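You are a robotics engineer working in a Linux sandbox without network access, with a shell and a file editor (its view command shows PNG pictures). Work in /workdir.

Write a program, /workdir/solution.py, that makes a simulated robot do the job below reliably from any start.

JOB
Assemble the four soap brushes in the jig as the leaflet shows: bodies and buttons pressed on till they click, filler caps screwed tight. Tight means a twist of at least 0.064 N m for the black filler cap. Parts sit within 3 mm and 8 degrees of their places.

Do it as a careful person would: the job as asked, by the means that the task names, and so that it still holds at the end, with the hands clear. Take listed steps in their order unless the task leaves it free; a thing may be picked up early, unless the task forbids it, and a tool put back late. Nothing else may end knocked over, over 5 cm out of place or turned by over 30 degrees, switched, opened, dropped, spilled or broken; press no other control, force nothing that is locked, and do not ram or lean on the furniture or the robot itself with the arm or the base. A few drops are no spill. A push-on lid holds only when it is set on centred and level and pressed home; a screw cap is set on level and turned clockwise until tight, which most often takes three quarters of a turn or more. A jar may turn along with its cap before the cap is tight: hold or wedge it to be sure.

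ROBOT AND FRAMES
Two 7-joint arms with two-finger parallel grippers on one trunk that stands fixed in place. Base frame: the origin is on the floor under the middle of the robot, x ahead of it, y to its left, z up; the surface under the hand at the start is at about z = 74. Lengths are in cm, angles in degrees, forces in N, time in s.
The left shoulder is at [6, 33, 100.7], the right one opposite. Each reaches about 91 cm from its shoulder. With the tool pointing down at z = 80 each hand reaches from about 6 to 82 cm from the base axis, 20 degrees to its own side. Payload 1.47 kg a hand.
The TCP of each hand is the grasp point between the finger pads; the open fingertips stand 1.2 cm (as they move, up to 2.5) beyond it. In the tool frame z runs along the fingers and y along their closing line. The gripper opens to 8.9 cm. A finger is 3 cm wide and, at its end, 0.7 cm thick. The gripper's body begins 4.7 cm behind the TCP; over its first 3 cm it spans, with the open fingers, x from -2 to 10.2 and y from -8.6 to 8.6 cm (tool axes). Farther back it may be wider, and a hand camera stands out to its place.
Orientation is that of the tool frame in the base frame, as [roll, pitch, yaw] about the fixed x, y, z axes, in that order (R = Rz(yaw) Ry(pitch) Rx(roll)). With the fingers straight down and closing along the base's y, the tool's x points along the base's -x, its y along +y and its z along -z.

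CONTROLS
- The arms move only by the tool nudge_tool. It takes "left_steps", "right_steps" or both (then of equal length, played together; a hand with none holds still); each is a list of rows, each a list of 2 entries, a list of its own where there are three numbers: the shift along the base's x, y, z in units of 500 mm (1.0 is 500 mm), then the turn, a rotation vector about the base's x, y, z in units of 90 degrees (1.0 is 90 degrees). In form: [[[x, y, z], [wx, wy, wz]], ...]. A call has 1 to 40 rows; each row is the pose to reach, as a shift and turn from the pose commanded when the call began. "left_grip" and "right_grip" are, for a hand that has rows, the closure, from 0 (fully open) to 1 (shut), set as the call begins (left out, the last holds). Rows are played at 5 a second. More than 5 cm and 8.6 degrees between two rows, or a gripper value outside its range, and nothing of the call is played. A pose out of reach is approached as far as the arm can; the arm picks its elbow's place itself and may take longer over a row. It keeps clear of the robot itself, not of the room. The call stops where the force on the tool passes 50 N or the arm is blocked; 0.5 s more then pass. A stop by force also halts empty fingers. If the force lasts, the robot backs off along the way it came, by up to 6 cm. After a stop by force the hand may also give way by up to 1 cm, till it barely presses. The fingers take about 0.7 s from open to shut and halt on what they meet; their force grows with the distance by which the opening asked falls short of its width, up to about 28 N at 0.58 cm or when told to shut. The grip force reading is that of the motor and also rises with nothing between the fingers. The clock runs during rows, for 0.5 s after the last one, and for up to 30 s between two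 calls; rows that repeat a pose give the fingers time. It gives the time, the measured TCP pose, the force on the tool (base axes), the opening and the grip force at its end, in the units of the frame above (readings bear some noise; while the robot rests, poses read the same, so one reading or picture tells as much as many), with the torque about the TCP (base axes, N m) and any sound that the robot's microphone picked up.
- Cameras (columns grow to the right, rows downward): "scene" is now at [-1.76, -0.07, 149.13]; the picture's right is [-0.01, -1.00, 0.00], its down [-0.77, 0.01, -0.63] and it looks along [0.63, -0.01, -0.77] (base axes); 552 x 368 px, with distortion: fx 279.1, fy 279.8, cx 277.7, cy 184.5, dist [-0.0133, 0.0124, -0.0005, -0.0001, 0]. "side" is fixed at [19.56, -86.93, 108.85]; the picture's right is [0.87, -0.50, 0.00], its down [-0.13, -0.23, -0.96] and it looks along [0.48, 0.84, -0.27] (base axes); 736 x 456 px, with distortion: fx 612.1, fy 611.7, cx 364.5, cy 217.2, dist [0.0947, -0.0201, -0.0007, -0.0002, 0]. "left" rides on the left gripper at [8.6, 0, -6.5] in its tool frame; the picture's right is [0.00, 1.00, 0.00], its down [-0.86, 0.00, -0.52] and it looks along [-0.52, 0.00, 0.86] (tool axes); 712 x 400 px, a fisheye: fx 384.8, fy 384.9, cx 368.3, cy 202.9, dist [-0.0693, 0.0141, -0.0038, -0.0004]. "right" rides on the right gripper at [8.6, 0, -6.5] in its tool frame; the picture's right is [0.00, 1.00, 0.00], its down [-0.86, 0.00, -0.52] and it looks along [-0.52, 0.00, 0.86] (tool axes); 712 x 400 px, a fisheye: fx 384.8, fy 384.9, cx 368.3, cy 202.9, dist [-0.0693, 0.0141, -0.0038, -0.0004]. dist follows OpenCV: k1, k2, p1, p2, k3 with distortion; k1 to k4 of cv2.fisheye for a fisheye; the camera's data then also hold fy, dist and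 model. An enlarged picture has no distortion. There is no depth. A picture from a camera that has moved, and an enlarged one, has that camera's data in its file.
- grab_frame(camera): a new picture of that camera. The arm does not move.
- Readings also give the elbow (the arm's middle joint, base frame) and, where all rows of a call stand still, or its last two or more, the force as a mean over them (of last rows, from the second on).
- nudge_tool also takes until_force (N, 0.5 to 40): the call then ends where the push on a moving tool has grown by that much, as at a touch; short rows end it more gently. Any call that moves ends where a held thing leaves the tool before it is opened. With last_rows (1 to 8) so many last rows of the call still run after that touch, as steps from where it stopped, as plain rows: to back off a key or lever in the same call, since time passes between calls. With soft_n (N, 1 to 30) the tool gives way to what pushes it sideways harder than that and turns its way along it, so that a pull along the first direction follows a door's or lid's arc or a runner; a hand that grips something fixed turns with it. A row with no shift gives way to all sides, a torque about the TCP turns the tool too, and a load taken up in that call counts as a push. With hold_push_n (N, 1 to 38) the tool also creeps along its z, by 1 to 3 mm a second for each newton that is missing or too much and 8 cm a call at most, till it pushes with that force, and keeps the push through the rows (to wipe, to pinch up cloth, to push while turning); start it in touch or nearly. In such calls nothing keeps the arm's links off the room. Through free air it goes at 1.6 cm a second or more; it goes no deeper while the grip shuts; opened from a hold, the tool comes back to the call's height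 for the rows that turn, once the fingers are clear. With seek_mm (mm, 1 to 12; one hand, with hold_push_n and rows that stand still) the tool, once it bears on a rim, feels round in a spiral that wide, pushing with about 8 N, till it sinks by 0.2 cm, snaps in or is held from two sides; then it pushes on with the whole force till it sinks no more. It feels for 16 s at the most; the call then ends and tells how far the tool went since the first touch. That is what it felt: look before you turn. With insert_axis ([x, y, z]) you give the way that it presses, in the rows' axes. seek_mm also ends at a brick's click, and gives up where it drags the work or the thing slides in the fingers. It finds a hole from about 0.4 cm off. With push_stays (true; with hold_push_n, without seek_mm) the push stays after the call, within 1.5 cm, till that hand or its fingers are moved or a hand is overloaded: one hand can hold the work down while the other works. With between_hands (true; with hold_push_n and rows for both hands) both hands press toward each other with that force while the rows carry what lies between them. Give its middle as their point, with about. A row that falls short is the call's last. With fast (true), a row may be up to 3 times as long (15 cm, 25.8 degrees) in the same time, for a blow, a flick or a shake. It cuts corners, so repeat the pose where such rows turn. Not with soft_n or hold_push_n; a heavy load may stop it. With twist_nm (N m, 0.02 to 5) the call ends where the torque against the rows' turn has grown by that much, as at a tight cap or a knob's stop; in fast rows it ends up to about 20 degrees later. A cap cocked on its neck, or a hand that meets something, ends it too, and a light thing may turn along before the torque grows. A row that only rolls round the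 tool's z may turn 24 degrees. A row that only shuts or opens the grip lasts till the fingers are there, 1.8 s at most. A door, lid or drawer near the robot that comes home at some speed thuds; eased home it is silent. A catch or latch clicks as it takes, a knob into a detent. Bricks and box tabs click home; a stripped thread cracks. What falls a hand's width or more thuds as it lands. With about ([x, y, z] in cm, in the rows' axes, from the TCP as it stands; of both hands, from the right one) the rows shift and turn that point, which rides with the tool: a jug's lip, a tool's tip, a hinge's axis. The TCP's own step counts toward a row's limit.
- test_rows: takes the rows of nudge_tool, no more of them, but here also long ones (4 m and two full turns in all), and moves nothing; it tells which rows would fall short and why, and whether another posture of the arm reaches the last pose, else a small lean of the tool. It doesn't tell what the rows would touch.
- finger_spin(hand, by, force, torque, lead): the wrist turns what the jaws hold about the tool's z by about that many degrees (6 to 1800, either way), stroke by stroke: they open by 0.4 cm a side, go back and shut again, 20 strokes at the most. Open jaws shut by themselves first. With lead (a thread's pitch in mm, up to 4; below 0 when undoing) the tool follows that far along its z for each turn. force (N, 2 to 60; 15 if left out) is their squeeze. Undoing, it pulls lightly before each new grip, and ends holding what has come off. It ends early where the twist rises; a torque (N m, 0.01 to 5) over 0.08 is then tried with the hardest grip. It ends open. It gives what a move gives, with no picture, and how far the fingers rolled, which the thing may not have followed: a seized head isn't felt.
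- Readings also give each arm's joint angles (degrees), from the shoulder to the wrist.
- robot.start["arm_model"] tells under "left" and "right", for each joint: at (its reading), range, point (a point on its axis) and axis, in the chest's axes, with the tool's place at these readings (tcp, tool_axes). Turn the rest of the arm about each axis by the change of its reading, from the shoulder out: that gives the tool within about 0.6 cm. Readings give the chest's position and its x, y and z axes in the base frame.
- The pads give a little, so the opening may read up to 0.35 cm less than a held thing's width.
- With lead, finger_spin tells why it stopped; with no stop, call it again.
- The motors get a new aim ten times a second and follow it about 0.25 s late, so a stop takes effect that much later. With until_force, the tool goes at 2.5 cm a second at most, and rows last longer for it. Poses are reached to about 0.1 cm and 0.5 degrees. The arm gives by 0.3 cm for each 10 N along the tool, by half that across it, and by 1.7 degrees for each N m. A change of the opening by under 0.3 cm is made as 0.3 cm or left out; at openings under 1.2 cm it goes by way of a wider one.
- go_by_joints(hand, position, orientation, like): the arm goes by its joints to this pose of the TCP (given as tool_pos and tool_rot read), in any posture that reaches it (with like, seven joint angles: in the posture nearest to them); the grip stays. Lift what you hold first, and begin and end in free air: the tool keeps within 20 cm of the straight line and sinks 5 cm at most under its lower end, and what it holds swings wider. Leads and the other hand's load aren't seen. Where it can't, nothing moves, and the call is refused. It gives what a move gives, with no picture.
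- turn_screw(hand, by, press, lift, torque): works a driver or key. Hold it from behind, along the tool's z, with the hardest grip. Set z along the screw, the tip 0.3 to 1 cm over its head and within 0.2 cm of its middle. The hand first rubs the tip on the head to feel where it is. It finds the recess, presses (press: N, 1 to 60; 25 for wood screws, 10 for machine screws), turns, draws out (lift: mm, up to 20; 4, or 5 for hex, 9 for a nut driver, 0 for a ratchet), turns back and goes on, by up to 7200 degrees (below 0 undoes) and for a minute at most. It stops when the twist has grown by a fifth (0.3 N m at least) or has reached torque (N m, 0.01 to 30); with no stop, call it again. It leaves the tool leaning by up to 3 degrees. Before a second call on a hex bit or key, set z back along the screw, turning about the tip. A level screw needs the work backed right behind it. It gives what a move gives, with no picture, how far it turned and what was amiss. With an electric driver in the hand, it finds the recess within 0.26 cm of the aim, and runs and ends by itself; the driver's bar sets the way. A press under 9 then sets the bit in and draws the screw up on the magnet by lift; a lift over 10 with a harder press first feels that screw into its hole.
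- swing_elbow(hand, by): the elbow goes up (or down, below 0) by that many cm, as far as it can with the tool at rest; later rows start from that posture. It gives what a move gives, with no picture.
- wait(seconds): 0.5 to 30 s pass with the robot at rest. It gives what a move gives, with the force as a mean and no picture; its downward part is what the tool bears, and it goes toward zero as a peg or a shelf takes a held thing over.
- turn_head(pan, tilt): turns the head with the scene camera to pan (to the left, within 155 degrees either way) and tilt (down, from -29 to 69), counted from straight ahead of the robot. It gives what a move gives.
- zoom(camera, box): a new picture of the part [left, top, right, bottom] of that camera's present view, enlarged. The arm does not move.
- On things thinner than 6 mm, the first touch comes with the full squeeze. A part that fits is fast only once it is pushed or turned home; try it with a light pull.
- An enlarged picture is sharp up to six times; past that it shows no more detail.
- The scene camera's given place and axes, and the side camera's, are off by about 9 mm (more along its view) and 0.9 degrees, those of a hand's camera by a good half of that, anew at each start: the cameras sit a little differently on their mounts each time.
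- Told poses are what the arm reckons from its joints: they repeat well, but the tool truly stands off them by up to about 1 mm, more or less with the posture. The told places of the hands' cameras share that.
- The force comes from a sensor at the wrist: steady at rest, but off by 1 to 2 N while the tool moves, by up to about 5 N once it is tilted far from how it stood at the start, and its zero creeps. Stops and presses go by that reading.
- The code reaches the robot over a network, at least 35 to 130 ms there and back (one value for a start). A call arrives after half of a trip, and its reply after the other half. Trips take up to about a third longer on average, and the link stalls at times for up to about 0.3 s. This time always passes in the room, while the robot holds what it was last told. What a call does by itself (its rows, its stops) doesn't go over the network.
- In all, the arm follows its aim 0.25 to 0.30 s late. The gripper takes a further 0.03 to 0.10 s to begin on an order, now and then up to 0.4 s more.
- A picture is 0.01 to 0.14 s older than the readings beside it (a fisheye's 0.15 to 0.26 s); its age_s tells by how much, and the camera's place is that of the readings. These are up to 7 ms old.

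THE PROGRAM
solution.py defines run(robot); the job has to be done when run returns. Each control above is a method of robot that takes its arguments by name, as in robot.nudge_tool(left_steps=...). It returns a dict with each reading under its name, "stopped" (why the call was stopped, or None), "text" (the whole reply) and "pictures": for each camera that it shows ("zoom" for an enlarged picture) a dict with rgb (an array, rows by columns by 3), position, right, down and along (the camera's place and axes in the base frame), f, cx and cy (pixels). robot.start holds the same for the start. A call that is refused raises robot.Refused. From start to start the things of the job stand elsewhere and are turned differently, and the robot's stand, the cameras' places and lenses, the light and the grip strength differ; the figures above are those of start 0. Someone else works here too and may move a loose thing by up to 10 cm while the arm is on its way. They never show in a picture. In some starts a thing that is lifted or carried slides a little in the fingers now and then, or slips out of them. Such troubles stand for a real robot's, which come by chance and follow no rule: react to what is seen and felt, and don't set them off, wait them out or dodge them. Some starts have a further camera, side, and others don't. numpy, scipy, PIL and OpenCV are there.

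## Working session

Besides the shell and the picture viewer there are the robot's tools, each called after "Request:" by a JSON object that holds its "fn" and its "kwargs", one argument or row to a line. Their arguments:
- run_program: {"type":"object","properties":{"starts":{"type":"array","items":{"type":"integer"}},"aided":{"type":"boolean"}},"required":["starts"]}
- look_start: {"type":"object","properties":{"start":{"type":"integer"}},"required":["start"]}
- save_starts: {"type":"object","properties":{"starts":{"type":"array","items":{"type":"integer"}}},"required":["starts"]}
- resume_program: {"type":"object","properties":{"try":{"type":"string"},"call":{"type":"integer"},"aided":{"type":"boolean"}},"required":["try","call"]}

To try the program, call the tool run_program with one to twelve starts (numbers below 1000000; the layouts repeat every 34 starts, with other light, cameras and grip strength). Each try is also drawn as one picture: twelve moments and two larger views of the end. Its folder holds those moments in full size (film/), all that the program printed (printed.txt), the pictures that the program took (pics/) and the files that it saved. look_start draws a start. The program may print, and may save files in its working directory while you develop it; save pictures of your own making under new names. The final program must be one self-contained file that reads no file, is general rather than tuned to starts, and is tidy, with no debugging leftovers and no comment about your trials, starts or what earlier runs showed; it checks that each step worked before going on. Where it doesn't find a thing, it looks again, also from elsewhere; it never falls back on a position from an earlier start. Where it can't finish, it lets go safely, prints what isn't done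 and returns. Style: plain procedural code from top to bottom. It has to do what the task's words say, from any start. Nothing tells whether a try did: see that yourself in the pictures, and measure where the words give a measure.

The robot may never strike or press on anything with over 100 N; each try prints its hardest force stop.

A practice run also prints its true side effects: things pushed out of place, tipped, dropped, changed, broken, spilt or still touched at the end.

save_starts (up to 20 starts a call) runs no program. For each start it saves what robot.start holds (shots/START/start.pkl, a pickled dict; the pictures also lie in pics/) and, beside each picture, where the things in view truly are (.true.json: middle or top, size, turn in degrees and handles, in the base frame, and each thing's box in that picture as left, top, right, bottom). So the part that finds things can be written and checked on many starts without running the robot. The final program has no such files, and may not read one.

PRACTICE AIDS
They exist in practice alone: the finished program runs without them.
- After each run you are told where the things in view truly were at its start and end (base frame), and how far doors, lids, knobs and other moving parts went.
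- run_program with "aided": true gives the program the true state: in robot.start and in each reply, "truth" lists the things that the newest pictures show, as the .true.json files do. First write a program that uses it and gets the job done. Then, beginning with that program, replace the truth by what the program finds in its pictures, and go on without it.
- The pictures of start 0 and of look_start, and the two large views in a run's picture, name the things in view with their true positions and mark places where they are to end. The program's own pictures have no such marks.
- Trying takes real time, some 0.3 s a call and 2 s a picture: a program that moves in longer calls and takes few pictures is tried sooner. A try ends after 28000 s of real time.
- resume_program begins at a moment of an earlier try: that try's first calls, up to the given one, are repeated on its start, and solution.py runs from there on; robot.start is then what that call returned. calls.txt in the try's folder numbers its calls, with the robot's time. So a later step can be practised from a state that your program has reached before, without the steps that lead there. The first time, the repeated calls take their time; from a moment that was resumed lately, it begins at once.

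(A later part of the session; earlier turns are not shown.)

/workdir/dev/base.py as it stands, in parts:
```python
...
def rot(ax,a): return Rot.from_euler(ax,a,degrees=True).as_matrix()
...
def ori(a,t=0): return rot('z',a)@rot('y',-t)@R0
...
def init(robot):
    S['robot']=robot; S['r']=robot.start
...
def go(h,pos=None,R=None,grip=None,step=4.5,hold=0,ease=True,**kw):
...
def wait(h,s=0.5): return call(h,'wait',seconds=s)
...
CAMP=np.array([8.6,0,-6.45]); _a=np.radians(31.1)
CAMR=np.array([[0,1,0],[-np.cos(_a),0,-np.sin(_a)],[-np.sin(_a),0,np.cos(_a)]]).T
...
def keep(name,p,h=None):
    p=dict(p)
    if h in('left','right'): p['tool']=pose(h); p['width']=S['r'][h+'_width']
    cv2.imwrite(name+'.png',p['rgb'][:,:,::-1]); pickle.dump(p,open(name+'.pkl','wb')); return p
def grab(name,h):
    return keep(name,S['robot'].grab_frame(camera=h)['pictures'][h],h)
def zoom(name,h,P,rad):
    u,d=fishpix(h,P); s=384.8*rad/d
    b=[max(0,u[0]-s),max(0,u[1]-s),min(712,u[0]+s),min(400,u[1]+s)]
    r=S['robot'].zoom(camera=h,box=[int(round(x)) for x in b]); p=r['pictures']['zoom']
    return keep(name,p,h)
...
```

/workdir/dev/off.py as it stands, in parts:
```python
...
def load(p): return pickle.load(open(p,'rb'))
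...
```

View /workdir/v/a.png

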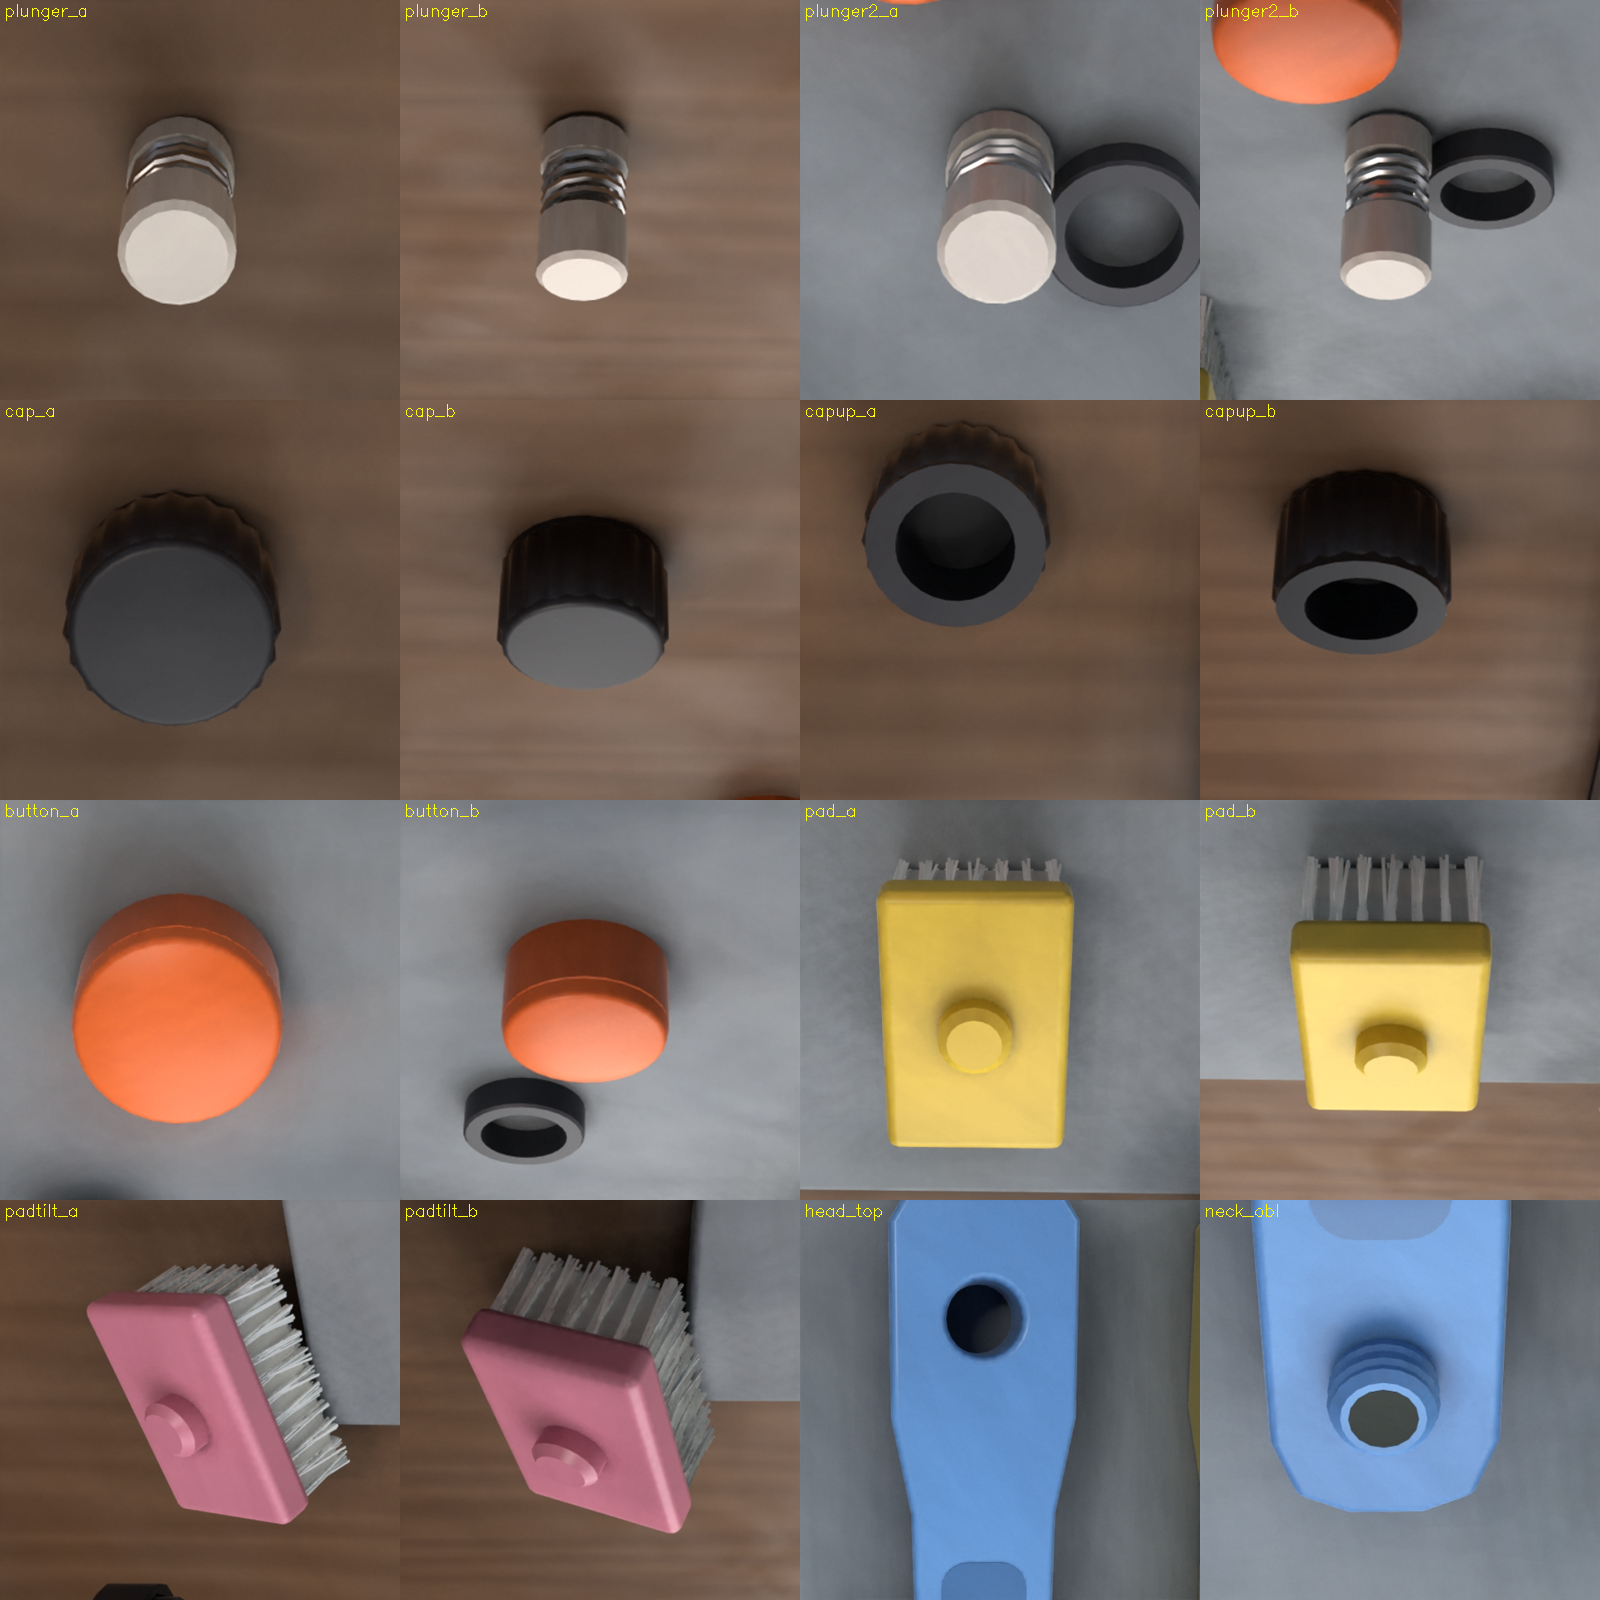

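View /workdir/v/b.png

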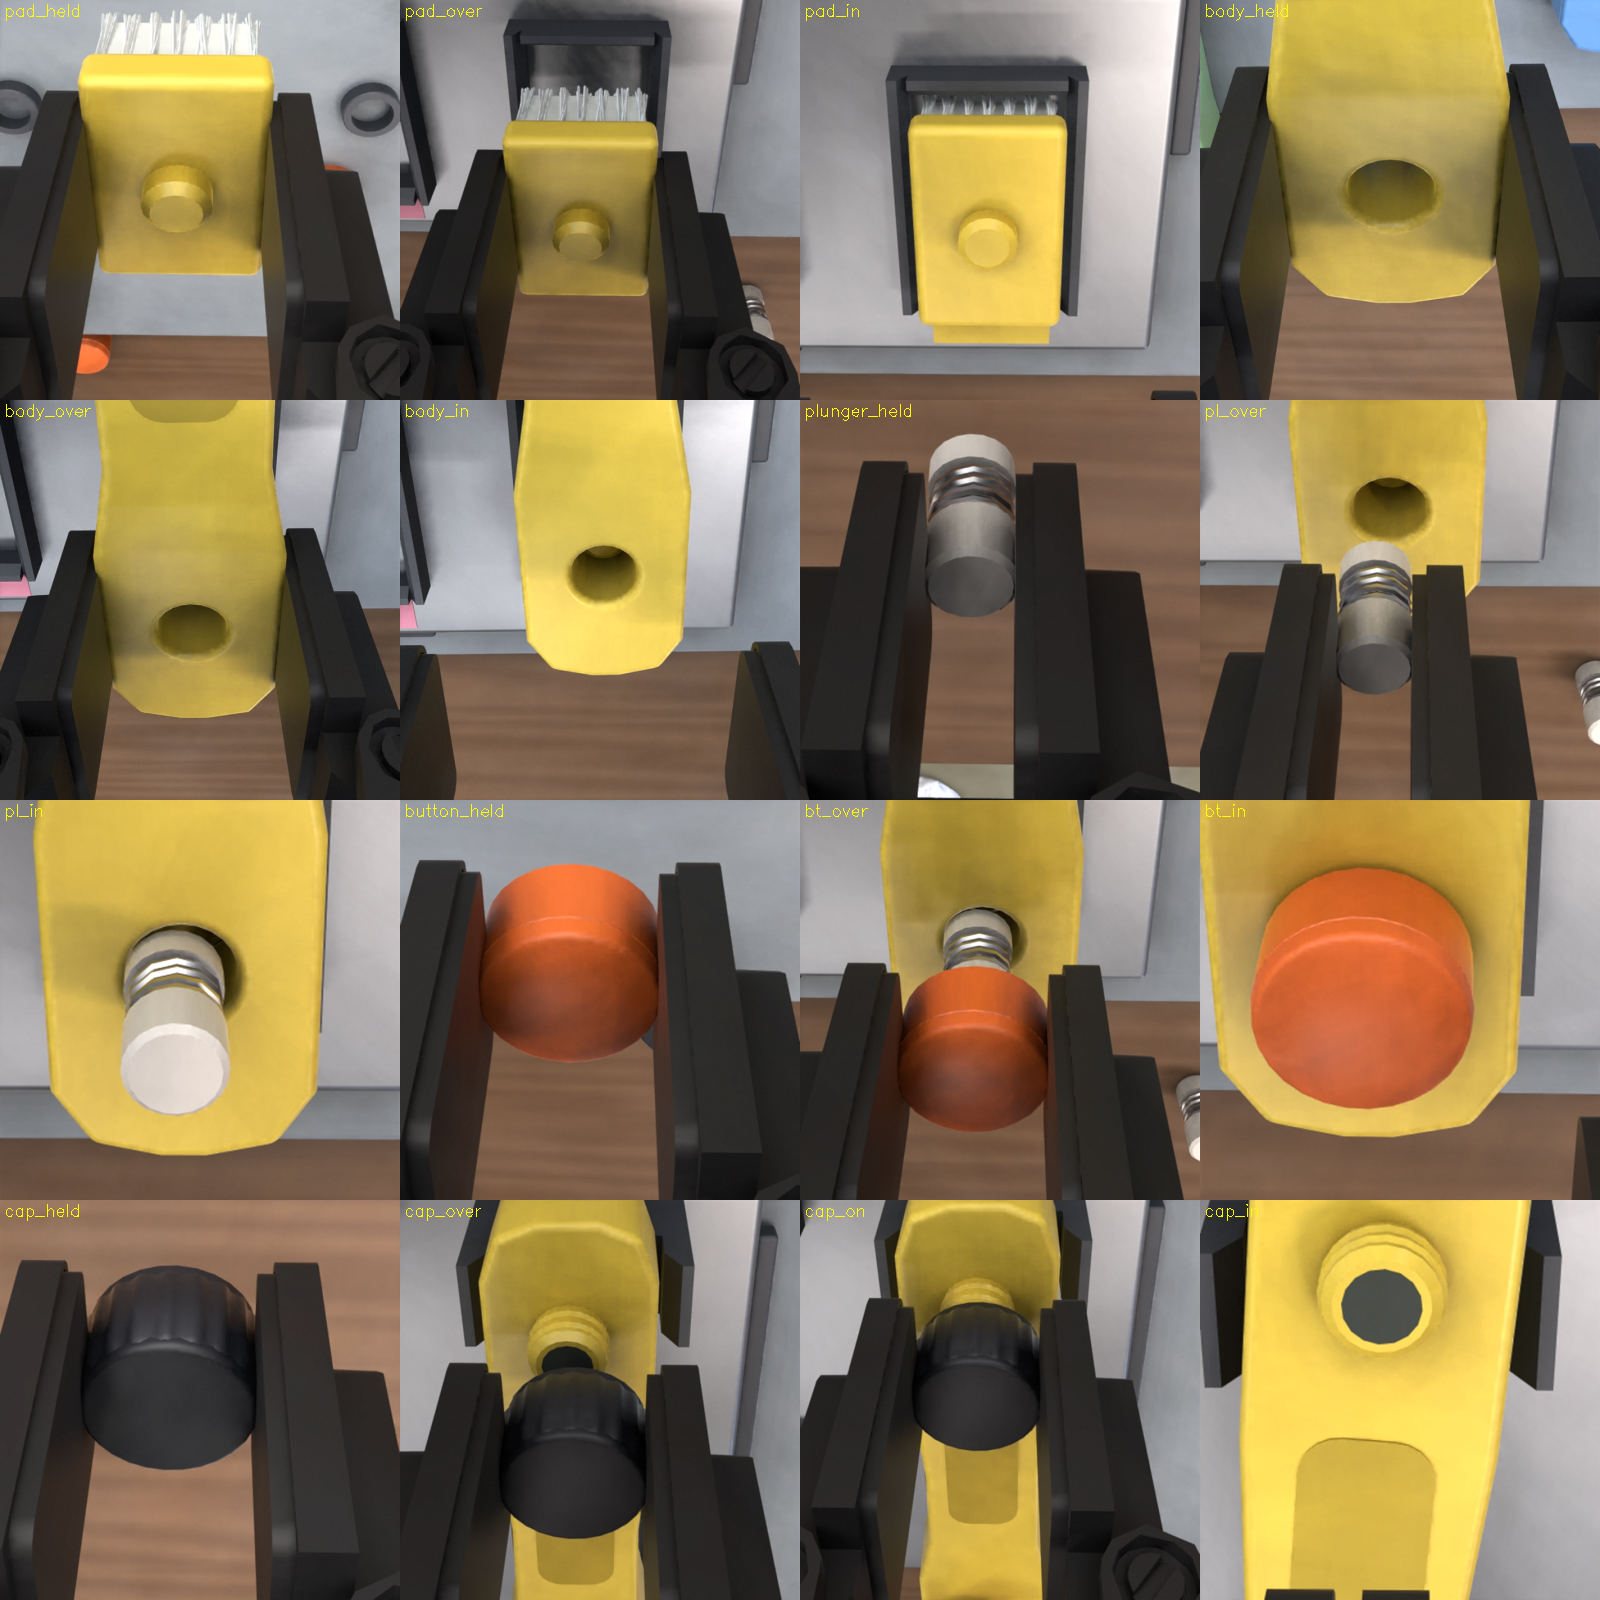

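```bash
cd /workdir; cat > dev/e6.py <<'EOF'
def run(robot):
    init(robot); t0=time.time(); print('t0',t0)
    for h,s in(('left',1),('right',-1)):
        go(h,[36,s*46,102],ori(0,10))
    wait('right')
    grab('scene','scene')
    for n,b in dict(sz0=[130,110,314,233],sz1=[250,110,434,233],sz2=[250,160,434,283]).items():
        keep(n,robot.zoom(camera='scene',box=b)['pictures']['zoom'])
    for h,P in(('right',[[68,-28],[48,-25],[68,-5],[48,0]]),('left',[[66,28],[48,22],[70,8]])):
        for k,xy in enumerate(P):
            R=ori(0,25); p=np.array(xy+[75.])-R@CAMR@rot('x',8)[:,2]*32-R@CAMP
            go(h,p,R); wait(h); grab(f'sv_{h}{k}',h)
        go(h,[36,46 if h=='left' else -46,102],ori(0,10))
    print('t1',time.time(),time.time()-t0)
EOF
cat dev/base.py dev/e6.py > solution.py; python3 - <<'EOF'
import pickle,numpy as np
s=pickle.load(open('/workdir/shots/0/start.pkl','rb'))
print(s.keys())
import json
print(json.dumps(s['arm_model'],indent=None)[:3000])
EOF
```

```text
dict_keys(['stopped', 'text', 'clock', 'left_tool_pos', 'left_tool_rot', 'left_contact_force', 'left_ft_torque', 'left_width', 'left_finger_force', 'left_joint angles', 'left_elbow', 'right_tool_pos', 'right_tool_rot', 'right_contact_force', 'right_ft_torque', 'right_width', 'right_finger_force', 'right_joint angles', 'right_elbow', 'chest position', 'chest axes', 'head pan, tilt', 'pictures', 'arm_model'])
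{"left": {"at": [40.04, -7.62, 1.13, 103.75, 0.17, 83.88, -138.91], "range": [[-175.0, 175.0], [-116.0, 118.0], [-175.0, 175.0], [-3.0, 181.0], [-175.0, 175.0], [-95.0, 178.0], [-175.0, 175.0]], "point": [[6.0, 33.0, 0.0], [6.0, 33.0, 0.0], [3.03, 35.5, 29.04], [6.94, 32.07, 29.74], [33.2, 9.11, 33.79], [33.2, 9.11, 33.79], [38.92, 4.11, 24.08]], "axis": [[0.0, 0.0, -1.0], [0.6433, 0.7656, 0.0], [0.1015, -0.0853, -0.9912], [0.6581, 0.7529, 0.0026], [-0.7488, 0.6542, 0.1068], [0.6579, 0.7531, -0.0004], [0.0003, 0.0002, 1.0]], "slides": [false, false, false, false, false, false, false], "tcp": [38.91, 4.1, 9.11], "tool_axes": [[-1.0, 0.0009, 0.0003], [0.0009, 1.0, -0.0002], [-0.0003, -0.0002, -1.0]]}, "right": {"at": [62.83, -35.18, -45.21, 125.34, -24.4, 81.82, -152.99], "range": [[-175.0, 175.0], [-116.0, 118.0], [-175.0, 175.0], [-3.0, 181.0], [-175.0, 175.0], [-95.0, 178.0], [-175.0, 175.0]], "point": [[6.0, -33.0, 0.0], [6.0, -33.0, 0.0], [-1.71, -48.02, 23.95], [2.99, -47.03, 26.08], [35.53, -34.01, 28.22], [35.53, -34.01, 28.22], [42.31, -30.55, 18.52]], "axis": [[0.0, 0.0, 1.0], [-0.8897, 0.4566, 0.0], [-0.2631, -0.5126, 0.8173], [-0.362, 0.8377, 0.4089], [0.8817, 0.4501, -0.1415], [-0.4547, 0.8907, 0.0], [0.0007, 0.0004, -1.0]], "slides": [false, false, false, false, false, false, false], "tcp": [42.32, -30.55, 3.54], "tool_axes": [[-1.0, -0.0006, -0.0007], [-0.0006, 1.0, 0.0004], [0.0007, 0.0004, -1.0]]}}
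```

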